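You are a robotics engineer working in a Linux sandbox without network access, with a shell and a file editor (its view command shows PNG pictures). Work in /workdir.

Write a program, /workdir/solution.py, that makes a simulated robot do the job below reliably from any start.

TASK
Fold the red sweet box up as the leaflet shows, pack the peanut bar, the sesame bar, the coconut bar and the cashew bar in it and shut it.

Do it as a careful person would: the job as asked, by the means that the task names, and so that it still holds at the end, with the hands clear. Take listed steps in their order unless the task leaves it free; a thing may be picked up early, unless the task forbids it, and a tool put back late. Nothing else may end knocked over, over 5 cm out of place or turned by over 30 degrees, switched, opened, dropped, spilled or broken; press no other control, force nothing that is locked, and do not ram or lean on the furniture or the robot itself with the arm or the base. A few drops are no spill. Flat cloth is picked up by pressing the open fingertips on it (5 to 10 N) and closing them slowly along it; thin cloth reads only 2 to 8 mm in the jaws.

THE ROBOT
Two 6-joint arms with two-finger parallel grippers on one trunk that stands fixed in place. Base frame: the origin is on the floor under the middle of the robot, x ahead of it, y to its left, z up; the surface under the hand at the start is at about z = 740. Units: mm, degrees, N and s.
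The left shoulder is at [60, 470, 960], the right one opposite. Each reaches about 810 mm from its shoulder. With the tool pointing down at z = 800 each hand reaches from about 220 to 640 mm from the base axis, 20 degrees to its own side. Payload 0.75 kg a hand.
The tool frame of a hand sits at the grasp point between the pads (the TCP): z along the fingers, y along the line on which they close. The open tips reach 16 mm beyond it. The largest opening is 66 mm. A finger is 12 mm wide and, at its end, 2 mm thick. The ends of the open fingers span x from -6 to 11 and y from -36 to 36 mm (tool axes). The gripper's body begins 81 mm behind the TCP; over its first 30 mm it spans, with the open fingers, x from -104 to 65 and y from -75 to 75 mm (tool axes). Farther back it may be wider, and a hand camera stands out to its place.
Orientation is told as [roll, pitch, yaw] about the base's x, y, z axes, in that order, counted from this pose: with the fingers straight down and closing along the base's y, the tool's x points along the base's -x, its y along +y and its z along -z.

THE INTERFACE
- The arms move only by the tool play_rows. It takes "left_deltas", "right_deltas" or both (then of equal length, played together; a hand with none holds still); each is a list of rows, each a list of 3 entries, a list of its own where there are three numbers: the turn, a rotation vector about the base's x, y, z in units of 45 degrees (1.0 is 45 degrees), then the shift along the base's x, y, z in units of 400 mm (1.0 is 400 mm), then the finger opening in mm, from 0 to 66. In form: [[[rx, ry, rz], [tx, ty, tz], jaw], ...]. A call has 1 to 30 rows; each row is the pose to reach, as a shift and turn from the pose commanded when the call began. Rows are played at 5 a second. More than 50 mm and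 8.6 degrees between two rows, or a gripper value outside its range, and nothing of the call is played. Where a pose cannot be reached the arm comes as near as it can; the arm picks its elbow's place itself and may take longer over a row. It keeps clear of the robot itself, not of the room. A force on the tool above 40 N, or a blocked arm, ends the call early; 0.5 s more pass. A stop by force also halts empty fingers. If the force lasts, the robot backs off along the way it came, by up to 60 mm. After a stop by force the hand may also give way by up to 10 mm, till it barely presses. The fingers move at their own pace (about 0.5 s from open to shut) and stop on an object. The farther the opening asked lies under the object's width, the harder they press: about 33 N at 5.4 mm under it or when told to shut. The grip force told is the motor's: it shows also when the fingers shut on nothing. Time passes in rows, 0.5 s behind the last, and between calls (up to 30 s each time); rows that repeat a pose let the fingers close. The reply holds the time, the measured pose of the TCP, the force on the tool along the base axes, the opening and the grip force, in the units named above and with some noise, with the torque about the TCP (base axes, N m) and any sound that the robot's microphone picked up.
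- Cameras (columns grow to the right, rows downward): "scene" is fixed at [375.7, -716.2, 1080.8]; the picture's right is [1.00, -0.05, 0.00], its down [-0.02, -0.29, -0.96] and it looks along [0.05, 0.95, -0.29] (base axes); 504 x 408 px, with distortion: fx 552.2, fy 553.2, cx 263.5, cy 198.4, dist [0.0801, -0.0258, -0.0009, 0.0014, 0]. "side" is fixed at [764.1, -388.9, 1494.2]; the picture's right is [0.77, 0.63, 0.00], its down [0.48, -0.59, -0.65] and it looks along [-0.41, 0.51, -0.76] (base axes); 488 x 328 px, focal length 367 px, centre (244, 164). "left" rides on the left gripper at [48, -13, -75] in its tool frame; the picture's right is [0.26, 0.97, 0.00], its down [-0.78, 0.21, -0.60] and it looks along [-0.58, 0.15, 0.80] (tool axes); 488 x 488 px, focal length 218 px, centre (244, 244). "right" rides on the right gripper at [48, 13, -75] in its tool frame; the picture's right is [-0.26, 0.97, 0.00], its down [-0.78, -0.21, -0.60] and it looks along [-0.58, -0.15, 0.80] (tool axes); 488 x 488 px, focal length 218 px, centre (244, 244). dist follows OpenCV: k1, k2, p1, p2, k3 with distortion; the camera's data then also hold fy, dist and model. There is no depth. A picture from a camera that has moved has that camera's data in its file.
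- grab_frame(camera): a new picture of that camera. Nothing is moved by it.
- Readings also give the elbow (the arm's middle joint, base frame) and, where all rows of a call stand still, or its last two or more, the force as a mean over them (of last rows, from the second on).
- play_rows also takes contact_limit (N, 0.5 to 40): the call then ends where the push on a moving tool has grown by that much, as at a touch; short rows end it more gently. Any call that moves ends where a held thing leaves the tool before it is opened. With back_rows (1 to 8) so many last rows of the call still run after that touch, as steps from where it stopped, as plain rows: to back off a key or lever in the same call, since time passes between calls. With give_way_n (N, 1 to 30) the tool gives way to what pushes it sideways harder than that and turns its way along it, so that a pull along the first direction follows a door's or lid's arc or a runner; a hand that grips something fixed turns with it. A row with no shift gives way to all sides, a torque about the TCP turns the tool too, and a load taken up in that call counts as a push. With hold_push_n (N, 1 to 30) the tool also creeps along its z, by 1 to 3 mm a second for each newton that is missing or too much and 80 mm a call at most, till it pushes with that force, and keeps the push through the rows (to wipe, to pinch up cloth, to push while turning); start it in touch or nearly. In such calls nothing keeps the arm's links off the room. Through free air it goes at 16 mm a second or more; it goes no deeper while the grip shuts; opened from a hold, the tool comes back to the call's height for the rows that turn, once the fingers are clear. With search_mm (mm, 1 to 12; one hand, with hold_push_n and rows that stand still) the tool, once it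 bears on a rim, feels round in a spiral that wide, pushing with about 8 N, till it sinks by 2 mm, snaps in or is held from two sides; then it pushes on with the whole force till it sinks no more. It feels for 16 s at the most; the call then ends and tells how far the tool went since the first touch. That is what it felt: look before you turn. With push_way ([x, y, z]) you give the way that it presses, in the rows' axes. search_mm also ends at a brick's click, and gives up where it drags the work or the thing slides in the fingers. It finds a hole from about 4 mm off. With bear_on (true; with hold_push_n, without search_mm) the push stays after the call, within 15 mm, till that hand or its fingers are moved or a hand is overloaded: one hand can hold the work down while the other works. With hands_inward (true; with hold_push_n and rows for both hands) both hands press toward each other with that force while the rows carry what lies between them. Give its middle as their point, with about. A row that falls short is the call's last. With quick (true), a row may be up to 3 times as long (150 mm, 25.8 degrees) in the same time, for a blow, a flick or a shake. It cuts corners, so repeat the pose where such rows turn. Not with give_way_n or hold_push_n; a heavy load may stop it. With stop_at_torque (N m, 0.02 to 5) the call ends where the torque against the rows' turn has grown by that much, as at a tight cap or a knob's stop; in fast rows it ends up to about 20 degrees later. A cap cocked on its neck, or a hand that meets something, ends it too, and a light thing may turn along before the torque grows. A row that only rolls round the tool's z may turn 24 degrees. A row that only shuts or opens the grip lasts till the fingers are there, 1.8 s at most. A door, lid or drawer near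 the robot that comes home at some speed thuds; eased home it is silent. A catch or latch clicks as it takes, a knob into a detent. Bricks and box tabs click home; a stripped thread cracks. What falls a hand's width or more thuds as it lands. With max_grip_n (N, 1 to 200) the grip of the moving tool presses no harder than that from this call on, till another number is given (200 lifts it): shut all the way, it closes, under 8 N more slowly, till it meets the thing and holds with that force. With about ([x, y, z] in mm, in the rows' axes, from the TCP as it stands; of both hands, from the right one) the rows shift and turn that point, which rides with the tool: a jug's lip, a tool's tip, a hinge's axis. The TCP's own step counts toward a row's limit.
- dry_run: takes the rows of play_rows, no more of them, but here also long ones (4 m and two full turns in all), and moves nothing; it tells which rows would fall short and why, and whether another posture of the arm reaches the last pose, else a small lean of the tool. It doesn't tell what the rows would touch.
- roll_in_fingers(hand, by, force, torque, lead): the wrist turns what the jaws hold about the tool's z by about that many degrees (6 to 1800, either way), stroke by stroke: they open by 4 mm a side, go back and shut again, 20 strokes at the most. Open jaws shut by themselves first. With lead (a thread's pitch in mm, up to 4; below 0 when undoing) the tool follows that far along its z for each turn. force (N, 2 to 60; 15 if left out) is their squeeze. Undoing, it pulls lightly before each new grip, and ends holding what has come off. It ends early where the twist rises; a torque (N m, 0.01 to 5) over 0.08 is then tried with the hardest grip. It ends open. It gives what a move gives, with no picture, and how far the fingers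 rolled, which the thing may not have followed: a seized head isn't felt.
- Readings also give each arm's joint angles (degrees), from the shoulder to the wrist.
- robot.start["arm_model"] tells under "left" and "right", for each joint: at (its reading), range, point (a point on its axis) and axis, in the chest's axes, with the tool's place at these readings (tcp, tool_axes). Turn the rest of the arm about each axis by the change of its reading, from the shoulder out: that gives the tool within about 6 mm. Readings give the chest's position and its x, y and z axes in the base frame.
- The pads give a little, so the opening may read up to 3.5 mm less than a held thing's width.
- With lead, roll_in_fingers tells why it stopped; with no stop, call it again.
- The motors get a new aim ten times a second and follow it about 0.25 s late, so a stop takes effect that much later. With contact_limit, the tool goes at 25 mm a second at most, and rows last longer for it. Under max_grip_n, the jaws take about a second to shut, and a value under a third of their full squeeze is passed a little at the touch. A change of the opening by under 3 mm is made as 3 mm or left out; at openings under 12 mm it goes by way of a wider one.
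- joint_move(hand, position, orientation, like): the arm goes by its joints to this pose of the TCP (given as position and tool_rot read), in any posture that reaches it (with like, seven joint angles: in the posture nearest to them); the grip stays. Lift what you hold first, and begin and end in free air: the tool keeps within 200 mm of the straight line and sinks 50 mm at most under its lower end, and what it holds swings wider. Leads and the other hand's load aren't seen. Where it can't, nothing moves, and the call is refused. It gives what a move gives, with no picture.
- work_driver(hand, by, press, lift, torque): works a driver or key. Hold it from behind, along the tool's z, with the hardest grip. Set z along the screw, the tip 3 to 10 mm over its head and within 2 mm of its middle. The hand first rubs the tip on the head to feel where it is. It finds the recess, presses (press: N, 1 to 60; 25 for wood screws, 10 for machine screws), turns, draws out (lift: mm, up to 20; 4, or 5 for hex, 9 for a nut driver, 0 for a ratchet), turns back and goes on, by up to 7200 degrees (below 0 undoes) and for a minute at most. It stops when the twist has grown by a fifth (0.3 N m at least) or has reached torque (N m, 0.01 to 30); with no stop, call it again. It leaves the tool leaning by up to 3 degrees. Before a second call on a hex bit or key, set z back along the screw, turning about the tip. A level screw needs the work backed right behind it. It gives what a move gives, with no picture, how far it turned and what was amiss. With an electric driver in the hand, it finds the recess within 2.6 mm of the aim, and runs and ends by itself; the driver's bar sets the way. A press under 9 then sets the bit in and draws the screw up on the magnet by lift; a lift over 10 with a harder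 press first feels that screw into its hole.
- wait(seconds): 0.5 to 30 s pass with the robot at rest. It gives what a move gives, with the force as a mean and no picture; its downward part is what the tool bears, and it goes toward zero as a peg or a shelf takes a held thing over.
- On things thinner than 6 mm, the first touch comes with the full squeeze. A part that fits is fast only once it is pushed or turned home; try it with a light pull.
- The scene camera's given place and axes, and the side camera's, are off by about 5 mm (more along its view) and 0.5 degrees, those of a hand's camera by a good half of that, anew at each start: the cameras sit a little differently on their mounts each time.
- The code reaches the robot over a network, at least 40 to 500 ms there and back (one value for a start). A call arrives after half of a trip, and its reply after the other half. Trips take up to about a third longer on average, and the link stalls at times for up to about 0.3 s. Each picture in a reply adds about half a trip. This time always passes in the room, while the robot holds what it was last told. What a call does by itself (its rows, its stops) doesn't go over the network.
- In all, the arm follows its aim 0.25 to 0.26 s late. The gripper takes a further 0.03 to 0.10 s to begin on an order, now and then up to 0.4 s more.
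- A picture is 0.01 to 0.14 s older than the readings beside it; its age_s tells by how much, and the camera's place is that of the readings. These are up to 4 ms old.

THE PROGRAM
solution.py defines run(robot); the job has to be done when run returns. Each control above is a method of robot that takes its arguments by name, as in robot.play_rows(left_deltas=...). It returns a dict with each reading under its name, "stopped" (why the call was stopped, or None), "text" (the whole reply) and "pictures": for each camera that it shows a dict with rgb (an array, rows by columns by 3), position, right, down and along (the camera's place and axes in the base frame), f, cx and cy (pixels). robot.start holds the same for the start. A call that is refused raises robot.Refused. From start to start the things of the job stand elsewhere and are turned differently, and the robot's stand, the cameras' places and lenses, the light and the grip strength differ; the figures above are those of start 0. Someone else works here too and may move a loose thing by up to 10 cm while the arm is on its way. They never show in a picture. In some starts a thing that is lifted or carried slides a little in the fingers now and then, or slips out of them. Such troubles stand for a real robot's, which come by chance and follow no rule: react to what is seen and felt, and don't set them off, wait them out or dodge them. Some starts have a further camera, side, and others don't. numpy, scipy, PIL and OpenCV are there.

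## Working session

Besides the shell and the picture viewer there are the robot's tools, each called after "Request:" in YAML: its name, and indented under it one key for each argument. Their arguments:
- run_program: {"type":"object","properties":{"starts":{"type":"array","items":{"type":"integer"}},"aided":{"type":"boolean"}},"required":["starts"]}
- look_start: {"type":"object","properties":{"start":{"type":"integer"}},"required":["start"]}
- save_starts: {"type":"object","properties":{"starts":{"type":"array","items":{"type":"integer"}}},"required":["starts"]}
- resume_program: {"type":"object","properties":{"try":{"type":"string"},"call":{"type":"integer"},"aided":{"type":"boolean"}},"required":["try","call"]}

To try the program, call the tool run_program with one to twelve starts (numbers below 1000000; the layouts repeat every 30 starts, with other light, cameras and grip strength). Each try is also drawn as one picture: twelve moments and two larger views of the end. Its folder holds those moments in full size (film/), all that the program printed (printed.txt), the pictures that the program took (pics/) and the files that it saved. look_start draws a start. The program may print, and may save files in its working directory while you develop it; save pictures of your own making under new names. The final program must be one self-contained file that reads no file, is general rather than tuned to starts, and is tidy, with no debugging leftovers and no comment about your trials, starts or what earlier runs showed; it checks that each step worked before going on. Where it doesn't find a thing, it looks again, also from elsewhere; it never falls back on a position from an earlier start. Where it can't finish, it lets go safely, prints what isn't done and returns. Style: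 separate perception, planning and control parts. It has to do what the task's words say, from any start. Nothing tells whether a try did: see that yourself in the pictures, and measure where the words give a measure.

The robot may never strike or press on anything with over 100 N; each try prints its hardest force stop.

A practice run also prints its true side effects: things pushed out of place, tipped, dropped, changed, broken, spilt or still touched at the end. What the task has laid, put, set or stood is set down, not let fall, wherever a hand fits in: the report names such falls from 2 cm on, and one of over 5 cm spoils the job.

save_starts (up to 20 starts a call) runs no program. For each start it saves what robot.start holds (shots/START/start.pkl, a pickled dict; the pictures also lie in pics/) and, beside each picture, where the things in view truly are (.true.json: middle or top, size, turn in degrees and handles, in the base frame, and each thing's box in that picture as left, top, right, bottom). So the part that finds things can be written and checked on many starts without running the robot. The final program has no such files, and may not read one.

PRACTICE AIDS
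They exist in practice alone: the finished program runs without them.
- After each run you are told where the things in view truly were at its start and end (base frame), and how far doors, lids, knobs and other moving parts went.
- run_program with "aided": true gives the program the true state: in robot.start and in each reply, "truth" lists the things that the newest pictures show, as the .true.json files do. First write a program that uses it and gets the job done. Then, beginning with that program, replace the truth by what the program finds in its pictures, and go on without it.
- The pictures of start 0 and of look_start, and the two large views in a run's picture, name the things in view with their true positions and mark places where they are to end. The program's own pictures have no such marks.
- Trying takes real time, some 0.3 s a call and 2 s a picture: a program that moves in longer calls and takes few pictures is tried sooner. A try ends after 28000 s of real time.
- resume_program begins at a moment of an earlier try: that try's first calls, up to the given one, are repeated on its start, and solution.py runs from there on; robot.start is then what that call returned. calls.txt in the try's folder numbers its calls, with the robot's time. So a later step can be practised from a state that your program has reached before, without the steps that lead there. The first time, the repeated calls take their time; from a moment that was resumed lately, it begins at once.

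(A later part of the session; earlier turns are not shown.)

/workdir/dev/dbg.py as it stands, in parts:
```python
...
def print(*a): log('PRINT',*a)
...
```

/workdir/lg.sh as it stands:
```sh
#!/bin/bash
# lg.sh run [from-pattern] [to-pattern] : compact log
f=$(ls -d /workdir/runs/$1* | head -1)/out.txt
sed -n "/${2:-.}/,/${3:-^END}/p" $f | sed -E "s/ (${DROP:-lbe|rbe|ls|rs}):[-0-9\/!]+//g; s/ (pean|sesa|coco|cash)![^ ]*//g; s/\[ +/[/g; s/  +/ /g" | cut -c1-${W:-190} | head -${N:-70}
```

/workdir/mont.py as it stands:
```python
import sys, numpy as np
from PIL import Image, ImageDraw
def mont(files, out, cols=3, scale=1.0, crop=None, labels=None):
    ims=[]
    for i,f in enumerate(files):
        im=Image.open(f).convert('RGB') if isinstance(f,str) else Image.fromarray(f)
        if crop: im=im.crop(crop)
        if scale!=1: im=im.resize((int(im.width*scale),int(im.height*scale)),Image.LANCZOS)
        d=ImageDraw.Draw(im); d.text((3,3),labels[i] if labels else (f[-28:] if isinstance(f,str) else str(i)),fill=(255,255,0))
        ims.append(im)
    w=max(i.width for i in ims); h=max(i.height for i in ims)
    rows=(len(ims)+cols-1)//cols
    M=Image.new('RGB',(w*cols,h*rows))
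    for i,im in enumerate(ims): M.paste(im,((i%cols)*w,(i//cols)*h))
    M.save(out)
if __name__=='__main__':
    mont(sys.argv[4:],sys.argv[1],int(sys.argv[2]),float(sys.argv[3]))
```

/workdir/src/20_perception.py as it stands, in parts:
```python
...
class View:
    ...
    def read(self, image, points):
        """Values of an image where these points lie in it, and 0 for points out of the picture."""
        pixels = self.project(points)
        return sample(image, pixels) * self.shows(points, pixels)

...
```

```bash
cd /workdir && cat dev/util.py; cat > dev/forces.py <<'E'
import pickle,glob,re,numpy as np,collections,sys
rows=collections.defaultdict(list)
for d in sorted(sum([glob.glob(f'/workdir/runs/{p}_start*') for p in sys.argv[1:]],[])):
    try: f=open(d+'/calls.pkl','rb')
    except: continue
    acts=[(int(m.group(1)),m.group(2)) for m in re.finditer(r'^(\d+) >> (\w+)',open(d+'/out.txt').read(),re.M)]
    mx={}
    while True:
        try: r=pickle.load(f)
        except EOFError: break
        a=[x for x in acts if x[0]<r['n']]
        if not a: continue
        for h,x in r['arms'].items():
            F=np.linalg.norm(x['force']); k=(a[-1],h)
            if F>mx.get(k,(0,))[0]: mx[k]=(F,r['n'])
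        if r['stopped'] and 'limit' in r['stopped']: print(d[-12:],r['n'],a[-1],r['stopped'][:50],{h:np.round(x['force']) for h,x in r['arms'].items()},r['holds'])
    for (a,h),(F,n) in mx.items(): rows[a[1],h].append((F,d[-11:],n))
for k,v in rows.items():
    F=np.array([x[0] for x in v]); print(k,len(v),'median %.0f p90 %.0f max %.0f'%(np.median(F),np.percentile(F,90),F.max()),max(v)[1:])
E
python3 dev/forces.py 056 058 063
```

```text
import sys,pickle,glob,json,time,os
sys.path.insert(0,'/workdir')
from mont import mont
for _f in sorted(glob.glob('/workdir/src/[0-8]*.py')): exec(compile(open(_f).read(),_f,'exec'))
np.set_printoptions(precision=2,suppress=True,linewidth=220)
K6=[0,1,3,4,5,6]
def draw(box,v,scale=1,gamma=0.8):
    im=cv2.resize((255*(v.rgb/255.)**gamma).astype(np.uint8),None,fx=scale,fy=scale).copy(); k=RIM[:,0].astype(int)
    n=box.axes[k][:,:,2]; P=np.einsum('nij,nj->ni',box.axes[k][:,:,:2],RIM[:,1:3])+box.origins[k]; P=P+n*CARD*(((v.eye-P)*n).sum(1)>0)[:,None]
    vis=(box.first_hit(v.eye,P-v.eye)[1]>1-2/np.linalg.norm(P-v.eye,axis=1))&((P-v.eye)@v.R[:,2]>20)
    for p in (v.project(P[vis])+.5)*scale-.5: cv2.circle(im,(int(round(p[0])),int(round(p[1]))),max(0,int(scale)-1),(0,255,255),-1)
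    return im
def start_views(s):
    d=pickle.load(open(f'/workdir/shots/{s}/start.pkl','rb'))
    ch={h:Chain(d['arm_model'][h],d['chest position'],d['chest axes']) for h in HANDS}
    vs=[View(n,p) for n,p in d['pictures'].items()]
    for v in vs:
        if v.name in HANDS:
            o,a=camera_mount(v.name); R=v.told_R@a.T; v.q=ch[v.name].solve(v.told_eye-R@o,R,ch[v.name].at)[0]; v.gap=66
    T={}
    for f in glob.glob(f'/workdir/shots/{s}/pics/*.true.json'):
        for t in json.load(open(f))['things']: T[t['name']]=t
    return d,ch,vs,T
def load_views(d):
    out=[]
    with open(d+'/views.pkl','rb') as f:
        while True:
            try: out.append(pickle.load(f))
            except EOFError: return out
def revive(r):
    ch={}
    for h,c in r['chains'].items(): ch[h]=Chain.__new__(Chain); ch[h].__dict__.update(c)
    W=World(ch); W.x=r['x'].copy(); W.cov=r['cov'].copy(); v=View(r['name'],r['pic']); v.q=r['q']; v.gap=r['gap']; W.place(v)
    for h,(q,g) in r['qs'].items(): v.cover(W.parts(h,q,g)[:2 if h==v.name else None])
    return W,v
def last_run(): return sorted(glob.glob('/workdir/runs/*'))[-1]
def load_states(d):
    out=[]
    with open(d+'/states.pkl','rb') as f:
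        while True:
            try: out.append(pickle.load(f))
            except EOFError: return out
/056_start35 151 (134, 'break_edges') stopped in row 14 (right hand): the force on the t {'left': array([ 3., -3., -0.]), 'right': array([ 4.,  6., -1.])} []
/056_start40 377 (367, 'crease_inner_wall') stopped in row 5 (left hand): the force on the too {'left': array([ 1., -2., -0.]), 'right': array([-4., -4.,  3.])} ['right']
/056_start40 406 (396, 'crease_inner_wall') stopped in row 6 (left hand): the force on the too {'left': array([ 6., -5., -2.]), 'right': array([-4., -3.,  3.])} ['right']
/056_start40 436 (425, 'crease_inner_wall') stopped in row 5 (left hand): the force on the too {'left': array([ 4., -5., -2.]), 'right': array([-4., -4.,  6.])} ['right']
/056_start40 465 (455, 'crease_inner_wall') stopped in row 5 (left hand): the force on the too {'left': array([2., 0., 0.]), 'right': array([-4., -4.,  5.])} ['right']
/058_start41 645 (612, 'shut_lid') stopped in row 3 (right hand): the force on the to {'left': array([-1.,  3., -0.]), 'right': array([4., 2., 2.])} []
/058_start60 188 (179, 'raise_side') stopped in row 3 (left hand): the force on the too {'left': array([ 3., -3., -0.]), 'right': array([-0., -0.,  2.])} ['left']
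/058_start69 154 (144, 'raise_side') stopped in row 4 (left hand): the force on the too {'left': array([ 1., -0.,  2.]), 'right': array([ 4.,  2., -0.])} ['left']
/058_start72 514 (500, 'double_wing') stopped in row 8 (right hand): the force on the to {'left': array([ 1., -3., -1.]), 'right': array([ 1., -0.,  0.])} ['left']
/058_start77 692 (658, 'shut_lid') stopped in row 3 (left hand): the force on the too {'left': array([-5., 13., 21.]), 'right': array([3., 1., 2.])} []
/063_start46 138 (130, 'break_edge') stopped in row 10 (right hand): the force on the t {'left': array([ 0., -2.,  2.]), 'right': array([-1., -0.,  0.])} []
/063_start53 156 (146, 'raise_side') stopped in row 29 (left hand): the force on the to {'left': array([-4.,  6.,  5.]), 'right': array([-1., -2.,  4.])} ['left']
/063_start70 584 (532, 'lock_front') stopped in row 3 (left hand): the force on the too {'left': array([ 3., -2.,  1.]), 'right': array([-4., -9.,  0.])} ['right']
('park', 'left') 87 median 9 p90 15 max 17 ('056_start37', 56)
('park', 'right') 87 median 4 p90 10 max 17 ('056_start58', 32)
('drag', 'left') 70 median 17 p90 20 max 24 ('056_start54', 93)
('drag', 'right') 70 median 15 p90 19 max 23 ('063_start53', 74)
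('break_edges', 'left') 22 median 26 p90 30 max 30 ('056_start58', 115)
('break_edges', 'right') 22 median 23 p90 27 max 33 ('056_start35', 226)
('raise_side', 'left') 75 median 27 p90 31 max 39 ('063_start70', 271)
('raise_side', 'right') 75 median 26 p90 30 max 34 ('063_start51', 152)
('fold_ears', 'left') 73 median 27 p90 33 max 35 ('056_start58', 245)
('fold_ears', 'right') 73 median 22 p90 33 max 35 ('063_start53', 210)
('carry', 'left') 76 median 4 p90 6 max 9 ('063_start70', 369)
('carry', 'right') 76 median 15 p90 17 max 22 ('063_start46', 484)
('tip_base', 'left') 36 median 27 p90 31 max 35 ('058_start60', 357)
('tip_base', 'right') 36 median 23 p90 27 max 29 ('056_start43', 371)
('crease_inner_wall', 'left') 40 median 28 p90 30 max 32 ('056_start44', 291)
('crease_inner_wall', 'right') 40 median 29 p90 32 max 33 ('063_start56', 301)
('raise_front', 'left') 36 median 15 p90 16 max 16 ('058_start69', 397)
('raise_front', 'right') 36 median 31 p90 34 max 35 ('063_start50', 343)
('lock_front', 'left') 37 median 26 p90 29 max 35 ('063_start70', 515)
('lock_front', 'right') 37 median 35 p90 36 max 38 ('063_start46', 432)
('raise_back', 'left') 36 median 31 p90 33 max 36 ('056_start58', 421)
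('raise_back', 'right') 36 median 24 p90 26 max 27 ('063_start46', 467)
('fold_wing', 'left') 72 median 30 p90 34 max 38 ('056_start40', 662)
('fold_wing', 'right') 72 median 16 p90 20 max 22 ('056_start43', 574)
('double_wing', 'left') 72 median 30 p90 35 max 39 ('058_start60', 584)
('double_wing', 'right') 72 median 16 p90 20 max 21 ('056_start49', 421)
('fold_flap', 'left') 36 median 23 p90 25 max 27 ('063_start70', 707)
('fold_flap', 'right') 36 median 15 p90 18 max 22 ('063_start53', 563)
('move_bar', 'left') 157 median 5 p90 14 max 21 ('058_start75', 616)
('move_bar', 'right') 157 median 9 p90 15 max 28 ('063_start46', 657)
('shut_lid', 'left') 36 median 24 p90 26 max 40 ('063_start48', 628)
('shut_lid', 'right') 36 median 16 p90 19 max 26 ('058_start60', 737)
('break_edge', 'left') 49 median 32 p90 36 max 38 ('058_start75', 101)
('break_edge', 'right') 49 median 29 p90 35 max 37 ('058_start69', 114)
```

```bash
cd /workdir && python3 dev/cl.py 058_start41 641 650; echo; python3 dev/cl.py 058_start77 687 696; echo; python3 dev/cl.py 063_start48 622 632; echo; python3 dev/cl.py 063_start50 600 700 | tail -32 | head -16; grep -h "mirrored" runs/058_start41/out.txt runs/058_start77/out.txt runs/063_start48/out.txt
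```

```text
641  l*[-47.   5.  66.] tilt49 cmd[ 9. -5.  9.] f[-13.  -3.  17.] g0 r*[ 46. -12.  45.] tilt28 cmd[-16.   1.  21.] f[12. -7.  5.] g51 
642  l*[-47.   5.  66.] tilt49 cmd[  6. -10.   0.] f[-14.  -3.  19.] g0 r*[ 45. -11.  45.] tilt28 cmd[-18.  -3.  20.] f[13. -7.  2.] g52 
643  l*[-46.   5.  65.] tilt50 cmd[  4. -16.  -8.] f[-17.  -4.  30.] g0 r*[ 45. -11.  45.] tilt28 cmd[-21.  -7.  20.] f[9. 2. 8.] g53 
644  l*[-47.   5.  65.] tilt49 cmd[  2. -19. -14.] f[-18.  -4.  30.] g0 r*[ 45. -11.  45.] tilt28 cmd[-23. -10.  19.] f[15. -7.  6.] g53 
645  l*[-50.   7.  62.] tilt49 cmd[  2. -20. -19.] f[-3. -0. -0.] g0 r*[ 46. -10.  46.] tilt27 cmd[-29. -15.  16.] f[-1.  4.  2.] g52 stopped in row 3 (right hand): the force on the tool passed 
646  l*[-80.   4.  93.] tilt50 cmd[ 5.  6. 18.] f[ 1.  0. -2.] g0 r [ 45. -10.  46.] tilt27 cmd[-5.  6. 22.] f[-1.  3.  1.] g52 
647  l [-81.   4.  92.] tilt49 cmd[ 6.  6. 18.] f[ 1. -0. -2.] g0 r*[ 66. -11.  83.] tilt27 cmd[-5.  7. 25.] f[ 1. -0. -1.] g66 
650  l*[-205.   21.  159.] tilt30 cmd[ 4.  5. 14.] f[-1.  1.  1.] g66 r [ 66. -11.  83.] tilt27 cmd[-5.  7. 24.] f[ 1.  1. -0.] g66 

687  l*[-51.   3.  67.] tilt48 cmd[ 14. -12.  16.] f[-15.  -3.   8.] g0 r*[ 43. -14.  42.] tilt33 cmd[-17.   2.  24.] f[11. -7. -1.] g54 
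688  l*[-49.   5.  66.] tilt49 cmd[ 13. -17.   6.] f[-21.  -4.  20.] g0 r*[ 45. -12.  45.] tilt28 cmd[-21.   1.  23.] f[ 16. -11.   1.] g52 
689  l*[-49.   5.  67.] tilt50 cmd[ 10. -22.  -2.] f[-23.  -5.  25.] g0 r*[ 46. -11.  45.] tilt28 cmd[-25.  -3.  23.] f[16. -7.  4.] g53 
690  l*[-49.   5.  67.] tilt50 cmd[  6. -21.  -7.] f[-20.  -3.  28.] g0 r*[ 45. -11.  45.] tilt28 cmd[-28.  -8.  23.] f[13. -1.  7.] g53 
691  l*[-49.   6.  66.] tilt50 cmd[  4. -20. -10.] f[-21.  -2.  31.] g0 r*[ 45. -11.  45.] tilt28 cmd[-31. -12.  23.] f[13.  1.  7.] g54 
692  l*[-51.   5.  63.] tilt50 cmd[  2. -19. -16.] f[-13.  -3.  21.] g2 r*[ 46. -10.  46.] tilt26 cmd[-37. -16.  21.] f[-1.  3.  2.] g52 stopped in row 3 (left hand): the force on the tool passed i
693  l*[-83.   5.  94.] tilt50 cmd[ 2.  4. 17.] f[3. 1. 0.] g20 r [46. -8. 46.] tilt27 cmd[-7.  6. 19.] f[-2.  4.  1.] g52 
694  l [-83.   5.  94.] tilt50 cmd[ 2.  5. 17.] f[ 2.  1. -1.] g20 r*[68. -9. 83.] tilt27 cmd[-7.  8. 23.] f[ 2. -2. -2.] g66 

622  l*[-48.   4.  67.] tilt48 cmd[ 9. -4. 15.] f[-4.  1.  6.] g0 r*[ 44. -15.  43.] tilt33 cmd[-8.  2. 11.] f[ 7. -4. 12.] g54 
623  l*[-48.   4.  67.] tilt48 cmd[10. -4. 16.] f[-5. -1.  4.] g0 r*[ 44. -15.  43.] tilt33 cmd[-10.   3.  14.] f[3. 0. 9.] g53 
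624  l*[-49.   4.  67.] tilt48 cmd[10. -4. 17.] f[-5. -0.  4.] g0 r*[ 44. -15.  43.] tilt33 cmd[-12.   4.  18.] f[ 8. -7.  6.] g53 
625  l*[-48.   4.  67.] tilt48 cmd[11. -4. 18.] f[-3.  0.  4.] g0 r*[ 44. -15.  43.] tilt33 cmd[-13.   5.  21.] f[ 7. -2.  3.] g53 
626  l*[-47.   6.  67.] tilt49 cmd[ 9. -6.  7.] f[-12.  -3.  17.] g0 r*[ 46. -13.  45.] tilt28 cmd[-17.   3.  20.] f[ 16. -13.   9.] g51 
627  l*[-47.   6.  66.] tilt50 cmd[  7. -13.  -2.] f[-17.  -4.  23.] g0 r*[ 46. -12.  45.] tilt28 cmd[-21.  -1.  20.] f[ 18. -11.   9.] g51 
628  l*[-47.   6.  66.] tilt50 cmd[  5. -20. -11.] f[-22.  -7.  33.] g0 r*[ 44. -12.  46.] tilt28 cmd[-24.  -6.  19.] f[14. -5. 10.] g53 
629  l*[-50.   8.  63.] tilt49 cmd[  5. -21. -12.] f[1. 3. 1.] g0 r*[ 46. -11.  46.] tilt28 cmd[-28. -11.  17.] f[2. 3. 3.] g52 
630  l*[-50.   8.  63.] tilt50 cmd[  3. -21. -19.] f[-2. -1.  8.] g0 r*[ 46. -11.  46.] tilt25 cmd[-33. -16.  14.] f[11. -7.  5.] g51 
631  l*[-50.   8.  63.] tilt50 cmd[  2. -21. -19.] f[-2. -2.  9.] g0 r*[ 46. -11.  46.] tilt25 cmd[-37. -23.  11.] f[ 7.  1. 10.] g51 
632  l*[-50.   8.  63.] tilt50 cmd[  2. -21. -20.] f[-5. -2. 11.] g0 r*[ 46. -11.  46.] tilt25 cmd[-37. -25.   9.] f[14. -5. 10.] g51 

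648  l [-204.   15.  184.] tilt30 cmd[ 7.  5. 20.] f[-1.  0. -0.] g66 r*[271. -50. 182.] tilt30 cmd[-2.  7. 14.] f[ 1. -6. -2.] g66 
652  l*[-217.  118.  208.] tilt1 cmd[ 7.  5. 24.] f[ 1.  2. -1.] g66 r [271. -50. 182.] tilt30 cmd[-3.  6. 14.] f[ 0. -3. -0.] g66 
653  l [-217.  118.  208.] tilt0 cmd[ 7.  5. 24.] f[ 1.  3. -2.] g66 r*[240.  58. 206.] tilt0 cmd[-3.  6. 22.] f[ 1. -1. -1.] g66 
656  l*[-233.   -7.  213.] tilt1 cmd[ 7.  2. 18.] f[-2. -1. -2.] g66 r [240.  58. 207.] tilt0 cmd[-3.  6. 22.] f[-0.  1. -1.] g66 
657  l [-233.   -7.  213.] tilt1 cmd[ 7.  2. 18.] f[-1. -1. -1.] g66 r*[222. -70. 213.] tilt0 cmd[-3.  5. 15.] f[ 3. -3. -2.] g66 
660  l*[-118.  -47.  205.] tilt1 cmd[ 7.  4. 26.] f[-3. -2. -4.] g66 r [222. -70. 213.] tilt0 cmd[-3.  5. 15.] f[ 2. -1. -1.] g66 
661  l [-118.  -47.  206.] tilt1 cmd[ 7.  4. 25.] f[-1.  0. -3.] g66 r*[100. -75. 208.] tilt0 cmd[-3.  4. 20.] f[-3.  3. -0.] g66 
665  l [-117.  -47.  207.] tilt0 cmd[ 7.  3. 24.] f[ 1.  0. -2.] g66 r*[303. 114.  52.] tilt1 cmd[-5.  9. 22.] f[ 0. -1. -2.] g51 
668  l [-117.  -47.  207.] tilt0 cmd[ 7.  3. 24.] f[ 0.  1. -1.] g66 r*[299. 116.   8.] tilt0 cmd[-5. 10. 22.] f[ 1.  1. -1.] g51 
669  l [-117.  -47.  207.] tilt0 cmd[ 7.  3. 24.] f[ 1.  1. -1.] g66 r*[299. 116.   8.] tilt0 cmd[-1.  6. 14.] f[-1.  2.  5.] g34 
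670  l [-117.  -47.  207.] tilt0 cmd[ 7.  3. 24.] f[ 0.  1. -1.] g66 r*[300. 119.  37.] tilt0 cmd[-5.  5. 20.] f[-3. 10. -2.] g34 
671  l*[-207.   16.  186.] tilt30 cmd[10.  6. 18.] f[-4. -6. -1.] g66 r [300. 119.  36.] tilt0 cmd[-5.  6. 20.] f[-2.  7. -2.] g34 
672  l [-206.   16.  186.] tilt30 cmd[ 9.  5. 18.] f[-3. -5.  0.] g66 r*[ -1. -25.  56.] tilt1 cmd[-5. 10. 25.] f[-1.  0. -2.] g34 
673  l [-206.   17.  186.] tilt30 cmd[ 9.  5. 18.] f[-3. -5.  0.] g66 r*[  2. -18.  59.] tilt0 cmd[-6.  7. 22.] f[ 9. -7. -1.] g34 
676  l [-206.   16.  186.] tilt30 cmd[ 9.  5. 17.] f[-2. -3. -0.] g66 r*[ -2. -17.  17.] tilt0 cmd[-6.  7. 20.] f[10. -7.  0.] g34 
677  l [-206.   16.  186.] tilt30 cmd[ 9.  5. 17.] f[-2. -3.  0.] g66 r*[ -1. -19.  13.] tilt0 cmd[-7.  7. 21.] f[-2.  1. -1.] g34 
mirrored True
mirrored False
mirrored True
```

```bash
cd /workdir && for r in 063_start48 058_start77 063_start50 063_start51; do echo == $r; W=230 N=22 DROP='lbe|rbe|ls|rs|lfe|rfe|front|top|inner' ./lg.sh $r '>> shut_lid'; done
```

```text
== 063_start48
599 >> shut_lid 0
 607 follow r[36 -17 82] e[-4 -3 3] p[-3 0 0] f[0 1 6] g66 back:91 lid:33 lw:94 rw:99 box(335,1,-82)
 608 drive1 r[28 -17 69] e[1 -2 -1] p[-2 0 -2] f[5 -2 -3] g54 back:91 lid:52 flap:61 lw:94 box(335,1,-82)
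 609 dwell r[28 -16 70] e[0 -1 0] p[-2 0 -2] f[2 0 -3] g54 back:91 lid:51 flap:61 lw:94 box(335,1,-82)
614 look m343 back:74/91! lid:68/48! flap:58/61 lw:101/94! rw:100/99 box(338,2,-82)/(335,4,-82) pean? sesa? coco?
 620 drive4 l[-45 0 90] e[0 0 -1] p[0 0 0] f[1 0 2] g0 r[23 -15 71] e[-3 -1 3] p[0 0 -7] f[-1 2 0] g54 back:84 lid:63 flap:86 rw:99 box(335,6,-82)
 621 drive1 l[-43 1 79] e[0 2 0] p[2 0 0] f[-11 -5 6] g0 r[25 -16 64] e[1 -1 -1] p[0 0 -8] f[3 -2 0] g54 back:83 lid:71 flap:93 rw:98 box(336,3,-82)
 625 drive4 l[-46 2 66] e[-1 2 -1] p[3 0 2] f[-2 0 3] g0 r[24 -16 57] e[2 -1 -4] p[-1 0 -1] f[6 -2 3] g53 back:85 lid:79 flap:79 rw:98 box(337,-1,-83)
 629 drive4 l[-47 6 63] e[0 6 8] p[9 0 -15] f[1 3 0] g0 r[24 -12 57] e[4 3 1] p[-8 0 -3] f[1 2 3] g52 back:85 lid:79 flap:74 box(341,-2,-83)
 633 drive4 l[-47 6 62] e[2 6 14] p[8 0 -15] f[0 0 8] g0 r[24 -12 56] e[5 3 4] p[-14 0 -10] f[11 -2 12] g51 back:85 lid:80 flap:72 rw:98 box(341,-2,-83)
639 look m274 back:88/88 lid:81/80 flap:92/61! lw:101/93! rw:100/98 box(342,-3,-84)/(340,-2,-83) pean? sesa? coco? cash?
 641 follow r[43 0 72] e[16 14 2] p[0 0 0] f[0 1 4] g55 back:76 lid:59 flap:61 lw:93 rw:98 box(340,-2,-83)
648 look m501 back:54/52 lid:46/47 flap:62/61 lw:99/93! rw:100/98 box(342,-4,-84)/(340,-2,-83) pean?
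657 look+ m719 back:53/52 lid:47/47 flap:62/61 lw:98/93 rw:100/98 box(342,-4,-84)/(340,-2,-83)
657 >> shut_lid 1
 665 follow r[37 -19 80] e[-4 -4 2] p[-3 0 0] f[0 2 3] g66 back:73 lid:62 flap:61 rw:98 box(340,-2,-83)
 666 drive1 r[26 -17 68] e[-1 -3 -2] p[-2 0 -2] f[1 0 -4] g54 back:84 lid:64 flap:61 lw:92 box(340,-2,-83)
 667 dwell r[26 -17 69] e[-1 -2 -1] p[-2 0 -2] f[0 0 -4] g54 back:85 lid:63 flap:61 lw:92 box(340,-2,-83)
672 look m338 back:80/85 lid:67/61 flap:52/61! lw:98/92 rw:100/98 box(342,-3,-83)/(340,-1,-83) pean? sesa? coco? cash?
 677 drive1 l[-44 -1 92] e[0 -1 0] p[4 0 0] f[-8 -3 4] g0 r[25 -16 69] e[-1 -1 1] p[-3 0 -1] f[4 -2 -3] g54 back:82 lid:66 flap:77 rw:98 box(340,-0,-83)
 678 drive1 l[-41 0 80] e[0 0 1] p[5 0 0] f[-12 -3 6] g0 r[23 -16 66] e[-1 -1 1] p[-5 0 -2] f[5 0 -3] g54 back:83 lid:70 flap:103 rw:98 box(340,-0,-83)
 682 drive4 l[-44 -2 66] e[-1 -2 -2] p[6 0 2] f[-3 2 1] g0 r[20 -15 61] e[-2 -1 0] p[-2 0 -3] f[6 -5 7] g54 back:84 lid:75 flap:109 rw:98 box(340,-0,-83)
== 058_start77
658 >> shut_lid 0
 666 follow r[37 -15 81] e[-3 0 2] p[-3 0 0] f[0 0 6] g66 back:91 lid:34 lw:91 box(337,-5,-82)
 668 drive2 r[28 -13 69] e[0 1 -1] p[-2 0 -1] f[3 0 -5] g53 back:91 lid:54 flap:60 lw:91 box(337,-5,-82)
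 669 dwell r[27 -13 70] e[-1 2 0] p[-2 0 -1] f[1 0 -4] g53 back:91 lid:52 flap:60 lw:91 box(337,-5,-82)
674 look m365 back:82/91! lid:59/49! flap:56/60 lw:96/91 rw:98/96 box(341,-3,-82)/(336,-1,-82) pean? sesa?
 679 drive4 l[-47 0 90] e[-1 0 -1] p[6 0 -4] f[-1 1 5] g0 r[24 -13 71] e[-2 2 3] p[0 0 -6] f[0 -1 2] g54 back:86 lid:63 flap:84 rw:96 box(336,0,-82)
 683 drive4 l[-42 -2 79] e[2 -2 0] p[1 0 0] f[-6 -4 3] g0 r[26 -13 64] e[2 1 -1] p[-4 0 -7] f[7 -5 0] g54 back:83 lid:71 flap:92 rw:95 box(335,-5,-82)
 687 drive4 l[-48 3 66] e[-3 3 -1] p[9 0 -2] f[-14 -2 7] g0 r[23 -14 56] e[1 1 -5] p[-4 0 1] f[10 -7 -1] g54 back:85 lid:79 flap:76 box(335,-5,-82)
 691 drive4 l[-46 5 66] e[1 6 10] p[11 0 -14] f[-20 -2 30] g0 r[24 -11 56] e[4 4 0] p[-10 0 1] f[13 0 7] g54 back:85 lid:79 flap:76 box(338,-7,-82)
 !call 692 stopped in row 3 (left hand): the force on the tool passed its limit at 53 N (the readings []
PRINT Trouble in shut_lid: stopped in row 3 (left hand): the force on the tool passed its limit at 53 N (the readings are from after the stop); the commanded pose is now the measured one
701 look m383 back:70/51! lid:31/46! flap:81/60! lw:96/90 rw:98/94 box(344,-7,-83)/(340,-7,-82) pean?
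710 look+ m581 back:59/51! lid:44/46 flap:80/60! lw:96/90 rw:99/94 box(344,-8,-83)/(340,-7,-82)
710 >> shut_lid 0
 719 follow r[36 -19 79] e[-5 -5 1] p[-3 0 0] f[0 1 2] g66 back:74 lid:62 flap:60 rw:94 box(340,-7,-82)
 720 drive1 r[27 -18 68] e[-1 -3 -2] p[-1 0 -2] f[4 -3 -3] g54 back:85 lid:62 flap:60 lw:90 box(340,-7,-82)
 721 dwell r[26 -17 69] e[-1 -2 -1] p[-1 0 -2] f[3 -1 -3] g55 back:87 lid:60 flap:60 lw:90 box(340,-7,-82)
726 look m318 back:83/86 lid:62/59 flap:80/60! lw:96 rw:99/94 box(344,-7,-82)/(339,-5,-82) pean? sesa? coco? cash?
 732 drive3 l[-43 2 79] e[1 3 -1] p[2 0 2] f[-8 -2 3] g0 r[23 -15 66] e[-1 0 1] p[-2 0 -1] f[1 2 -4] g55 back:83 lid:69 flap:101 rw:93 box(340,-4,-82)
 734 drive2 l[-47 1 67] e[-2 2 0] p[4 0 1] f[-5 0 4] g0 r[21 -14 61] e[-1 0 0] p[-2 0 -2] f[8 -5 8] g52 back:84 lid:74 flap:100 rw:92 box(340,-5,-83)
 735 drive1 l[-48 0 54] e[-1 0 -2] p[5 0 0] f[-5 0 4] g0 r[20 -14 56] e[0 1 0] p[-1 0 -1] f[9 -9 6] g52 back:85 lid:80 flap:102 box(341,-6,-83)
 736 drive1 l[-48 0 48] e[1 0 0] p[5 0 2] f[-3 0 4] g0 r[19 -14 53] e[0 1 0] p[-1 0 -1] f[10 -7 4] g52 back:86 lid:82 flap:102 box(341,-6,-83)
== 063_start50
684 >> shut_lid 0
 696 follow r[36 -15 82] e[-5 -1 3] p[-2 0 0] f[0 0 5] g66 back:91 lid:34 lw:94 rw:92 box(339,-3,-82)
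 697 drive1 r[28 -14 70] e[0 0 0] p[-2 0 -2] f[5 -1 -3] g54 back:91 lid:50 flap:60 lw:94 box(339,-3,-82)
 698 dwell r[27 -14 71] e[0 1 2] p[-2 0 -2] f[2 0 -3] g54 back:91 lid:50 flap:60 lw:94 box(339,-3,-82)
703 look m321 back:93/91 lid:46/49 flap:64/60 lw:101/94! rw:98/92 box(342,-1,-82)/(339,0,-82) pean? sesa? coco?
 711 drive4 l[-46 0 89] e[0 0 -1] p[0 0 0] f[0 -1 3] g0 r[23 -17 70] e[-3 -3 2] p[0 0 -5] f[0 0 -1] g54 back:85 lid:65 flap:79 rw:92 box(339,1,-82)
 712 drive1 l[-43 1 80] e[1 1 1] p[1 0 0] f[-10 -6 5] g0 r[25 -16 64] e[0 -1 -1] p[0 0 -6] f[2 0 0] g54 back:83 lid:71 flap:86 rw:92 box(340,-2,-83)
 715 drive3 l[-46 1 67] e[-1 2 0] p[2 0 0] f[-3 1 4] g0 r[23 -14 59] e[1 0 -2] p[-2 0 -3] f[4 0 -3] g52 back:84 lid:76 flap:88 rw:91 box(341,-4,-83)
 716 drive1 l[-48 0 57] e[0 0 1] p[3 0 0] f[-1 2 5] g0 r[21 -13 55] e[1 1 -1] p[-2 0 -2] f[10 -7 5] g52 back:86 lid:79 flap:92 rw:91 box(341,-4,-83)
 720 drive4 l[-50 0 45] e[-1 0 -3] p[0 0 5] f[0 0 -2] g0 r[19 -15 52] e[0 0 -1] p[-3 0 0] f[11 -7 1] g52 back:86 lid:84 flap:91 rw:91 box(341,-3,-83)
726 look m312 back:88/86 lid:83/84 flap:92/91 lw:101 rw:98/91! box(344,-1,-84)/(340,-1,-84) pean? sesa? coco? cash?
 732 drive3 l[-42 0 53] e[0 -1 -1] p[0 0 0] f[1 0 3] g0 r[16 -17 47] e[-2 -3 -1] p[0 0 0] f[5 -6 1] g52 back:86 lid:90 flap:89 rw:91 box(340,-1,-84)
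 734 drive2 l[-42 0 47] e[-1 -1 -1] p[0 0 1] f[0 1 4] g0 r[16 -11 48] e[0 4 2] p[0 0 -1] f[2 -3 2] g51 back:87 lid:92 flap:87 box(340,-1,-84)
 735 drive1 l[-42 0 46] e[0 -1 2] p[1 0 1] f[-1 0 5] g0 r[16 -13 43] e[1 1 -1] p[0 0 -2] f[9 -7 4] g51 back:87 lid:93 flap:86 box(340,-1,-84)
 736 dwell l[-42 0 45] e[-1 -1 1] p[1 0 1] f[-2 0 4] g0 r[16 -13 43] e[1 1 -2] p[0 0 -2] f[5 -4 3] g51 back:87 lid:93 flap:86 box(340,-1,-84)
746 look m656 back:88/87 lid:89/94 flap:49/86! lw:101/93! rw:98/91! box(342,0,-84)/(340,0,-84) pean? sesa? coco? cash?
PRINT The box is folded, packed and shut.
END n=746 t=1540 cpu=72
== 063_start51
608 >> shut_lid 0
 616 follow r[37 -16 81] e[-3 -2 3] p[-2 0 0] f[0 1 6] g66 back:91 lid:31 lw:94 rw:93 box(332,-4,-83)
 617 drive1 r[29 -15 69] e[1 -1 -1] p[-2 0 -2] f[5 -2 -3] g54 back:91 lid:52 flap:62 lw:94 box(332,-4,-83)
 618 dwell r[27 -14 70] e[0 0 0] p[-2 0 -2] f[3 0 -3] g54 back:91 lid:51 flap:62 lw:94 box(332,-4,-83)
623 look m297 back:77/91! lid:63/48! flap:57/62 lw:100/94! rw:98/93 box(335,-0,-82)/(331,-1,-82) pean? sesa?
 629 drive4 l[-46 0 89] e[-1 0 -1] p[4 0 -1] f[-5 -1 3] g0 r[23 -16 67] e[-3 -2 -1] p[-1 0 0] f[4 -5 3] g54 back:89 lid:59 flap:94 rw:93 box(331,1,-82)
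 633 drive4 l[-42 2 80] e[2 2 1] p[0 0 0] f[-3 0 3] g0 r[24 -13 68] e[0 1 2] p[-3 0 -4] f[4 -1 0] g55 back:82 lid:68 flap:103 rw:93 box(331,-0,-82)
 637 drive4 l[-46 -1 66] e[-1 -1 -2] p[7 0 0] f[-9 -2 4] g0 r[22 -14 59] e[0 0 -2] p[0 0 -3] f[8 -8 5] g52 back:85 lid:77 flap:100 box(332,-2,-83)
 641 drive4 l[-46 -1 56] e[1 -1 1] p[4 0 0] f[-2 0 3] g0 r[23 -13 55] e[2 1 -1] p[-4 0 -1] f[10 -4 5] g52 back:86 lid:81 flap:96 box(334,-6,-83)
 642 drive1 l[-48 0 49] e[1 -1 1] p[3 0 0] f[0 2 5] g0 r[21 -14 52] e[1 1 -1] p[-5 0 -1] f[12 -8 1] g52 back:86 lid:84 flap:91 box(333,-5,-84)
648 look m280 back:87/86 lid:81/84 flap:92/91 lw:100 rw:98/92 box(334,1,-84)/(330,-1,-84) pean? sesa? coco? cash?
 654 drive1 l[-42 0 53] e[0 1 -1] p[0 0 0] f[0 0 3] g0 r[16 -18 48] e[-2 -3 0] p[-2 0 -2] f[6 -6 2] g52 back:86 lid:89 flap:89 rw:92 box(330,-0,-84)
 656 drive2 l[-43 0 46] e[-1 1 -2] p[0 0 1] f[-1 0 2] g0 r[15 -17 45] e[-2 -3 -1] p[0 0 0] f[8 -9 2] g52 back:87 lid:93 flap:86 rw:92 box(330,-0,-84)
 657 drive1 l[-42 0 45] e[-1 0 1] p[0 0 2] f[-4 -3 5] g0 r[16 -13 47] e[1 2 2] p[0 0 0] f[8 -7 1] g52 back:87 lid:93 flap:86 box(330,-0,-84)
 658 dwell l[-42 0 45] e[-1 1 1] p[0 0 2] f[-3 -2 5] g0 r[15 -13 47] e[0 2 2] p[0 0 0] f[4 -5 1] g52 back:87 lid:93 flap:86 box(330,-0,-84)
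668 look m569 back:88/87 lid:89/94 flap:50/86! lw:100/92! rw:98/92 box(333,2,-84)/(330,-0,-84) pean? sesa? coco? cash?
PRINT The box is folded, packed and shut.
END n=668 t=1326 cpu=62
```

```bash
cd /workdir && P=runs/064_start91/pics; Q=runs/064_start93/pics; ls $Q | grep png | tail -22 | tr '\n' ' '; grep -n "def flap_tucked" -B1 -A25 src/20_perception.py; python3 - <<'E'
from PIL import Image
import sys
sys.path.insert(0,'/workdir')
from mont import mont
import numpy as np
P='/workdir/runs/064_start91/pics/'
def g(f,box,s):
    im=Image.open(f).convert('RGB').crop(box); im=im.resize((int(im.width*s),int(im.height*s)),Image.LANCZOS); return (255*(np.array(im)/255)**0.6).astype(np.uint8)
mont([g(P+'709_right.png',(100,0,350,230),2.2),g(P+'713_right.png',(230,0,480,230),2.2),g(P+'712_scene.png',(230,160,400,280),3.2)],'/workdir/tmp/a.png',3)
E
```

```text
653_right.png 654_scene.png 662_right.png 663_scene.png 668_right.png 670_right.png 671_left.png 672_scene.png 674_right.png 675_scene.png 686_right.png 688_right.png 689_scene.png 710_right.png 712_right.png 713_scene.png 714_right.png 728_right.png 729_left.png 732_right.png 733_left.png 734_scene.png 266-
267:def flap_tucked(box, view):
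268-    """Whether the front wall's lit top shows below a darker flap, as it does once the flap is behind the wall."""
269-    def shades(u, w):
270-        points = lattice(u, np.linspace(-70, 70, 29), w) @ box.R.T + box.p
271-        red = view.read(view.red, points) > 0.5
272-        return np.ma.median(np.ma.array(view.read(view.light, points), mask=~red), 0).compressed()
273-
274-    profile, wall = shades(np.arange(-40, -67, -1), 44), shades([-64], 22)
275-    if len(profile) < 10 or not len(wall):
276-        return True
277-    return (profile - np.minimum.accumulate(profile)).max() > 0.3 * (0.85 * profile.max() - wall[0])
278-
279-
280-def bar_pattern():
281-    """Points over a bar's top, with weights that favour colour round the label and none on it."""
282-    points = lattice(np.arange(-40, 40.1, 2), np.arange(-16, 16.1, 2), BAR[2]).reshape(-1, 3)
283-    label = np.linalg.norm(np.maximum(np.abs(points[:, :2]) - (LABEL / 2 - 6), 0), axis=1) < 6.5
284-    return points, np.where(label, -0.5 / label.sum(), 0.5 / (~label).sum())
285-
286-
287-def bar_skin(step=3.5):
288-    """Points over all faces of a bar, their normals, and weights that favour colour everywhere but on the label."""
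289-    ticks = [(np.arange(n) + 0.5 - n / 2) * size / n for size, n in zip(BAR, np.round(BAR / step))]
290-    faces = [(np.stack(np.meshgrid(*([n * size / 2] if n else along for n, size, along in zip(normal, BAR, ticks))), -1)
291-              .reshape(-1, 3), normal) for normal in np.vstack([np.eye(3), -np.eye(3)])]
292-    points = np.vstack([face for face, _ in faces])
```

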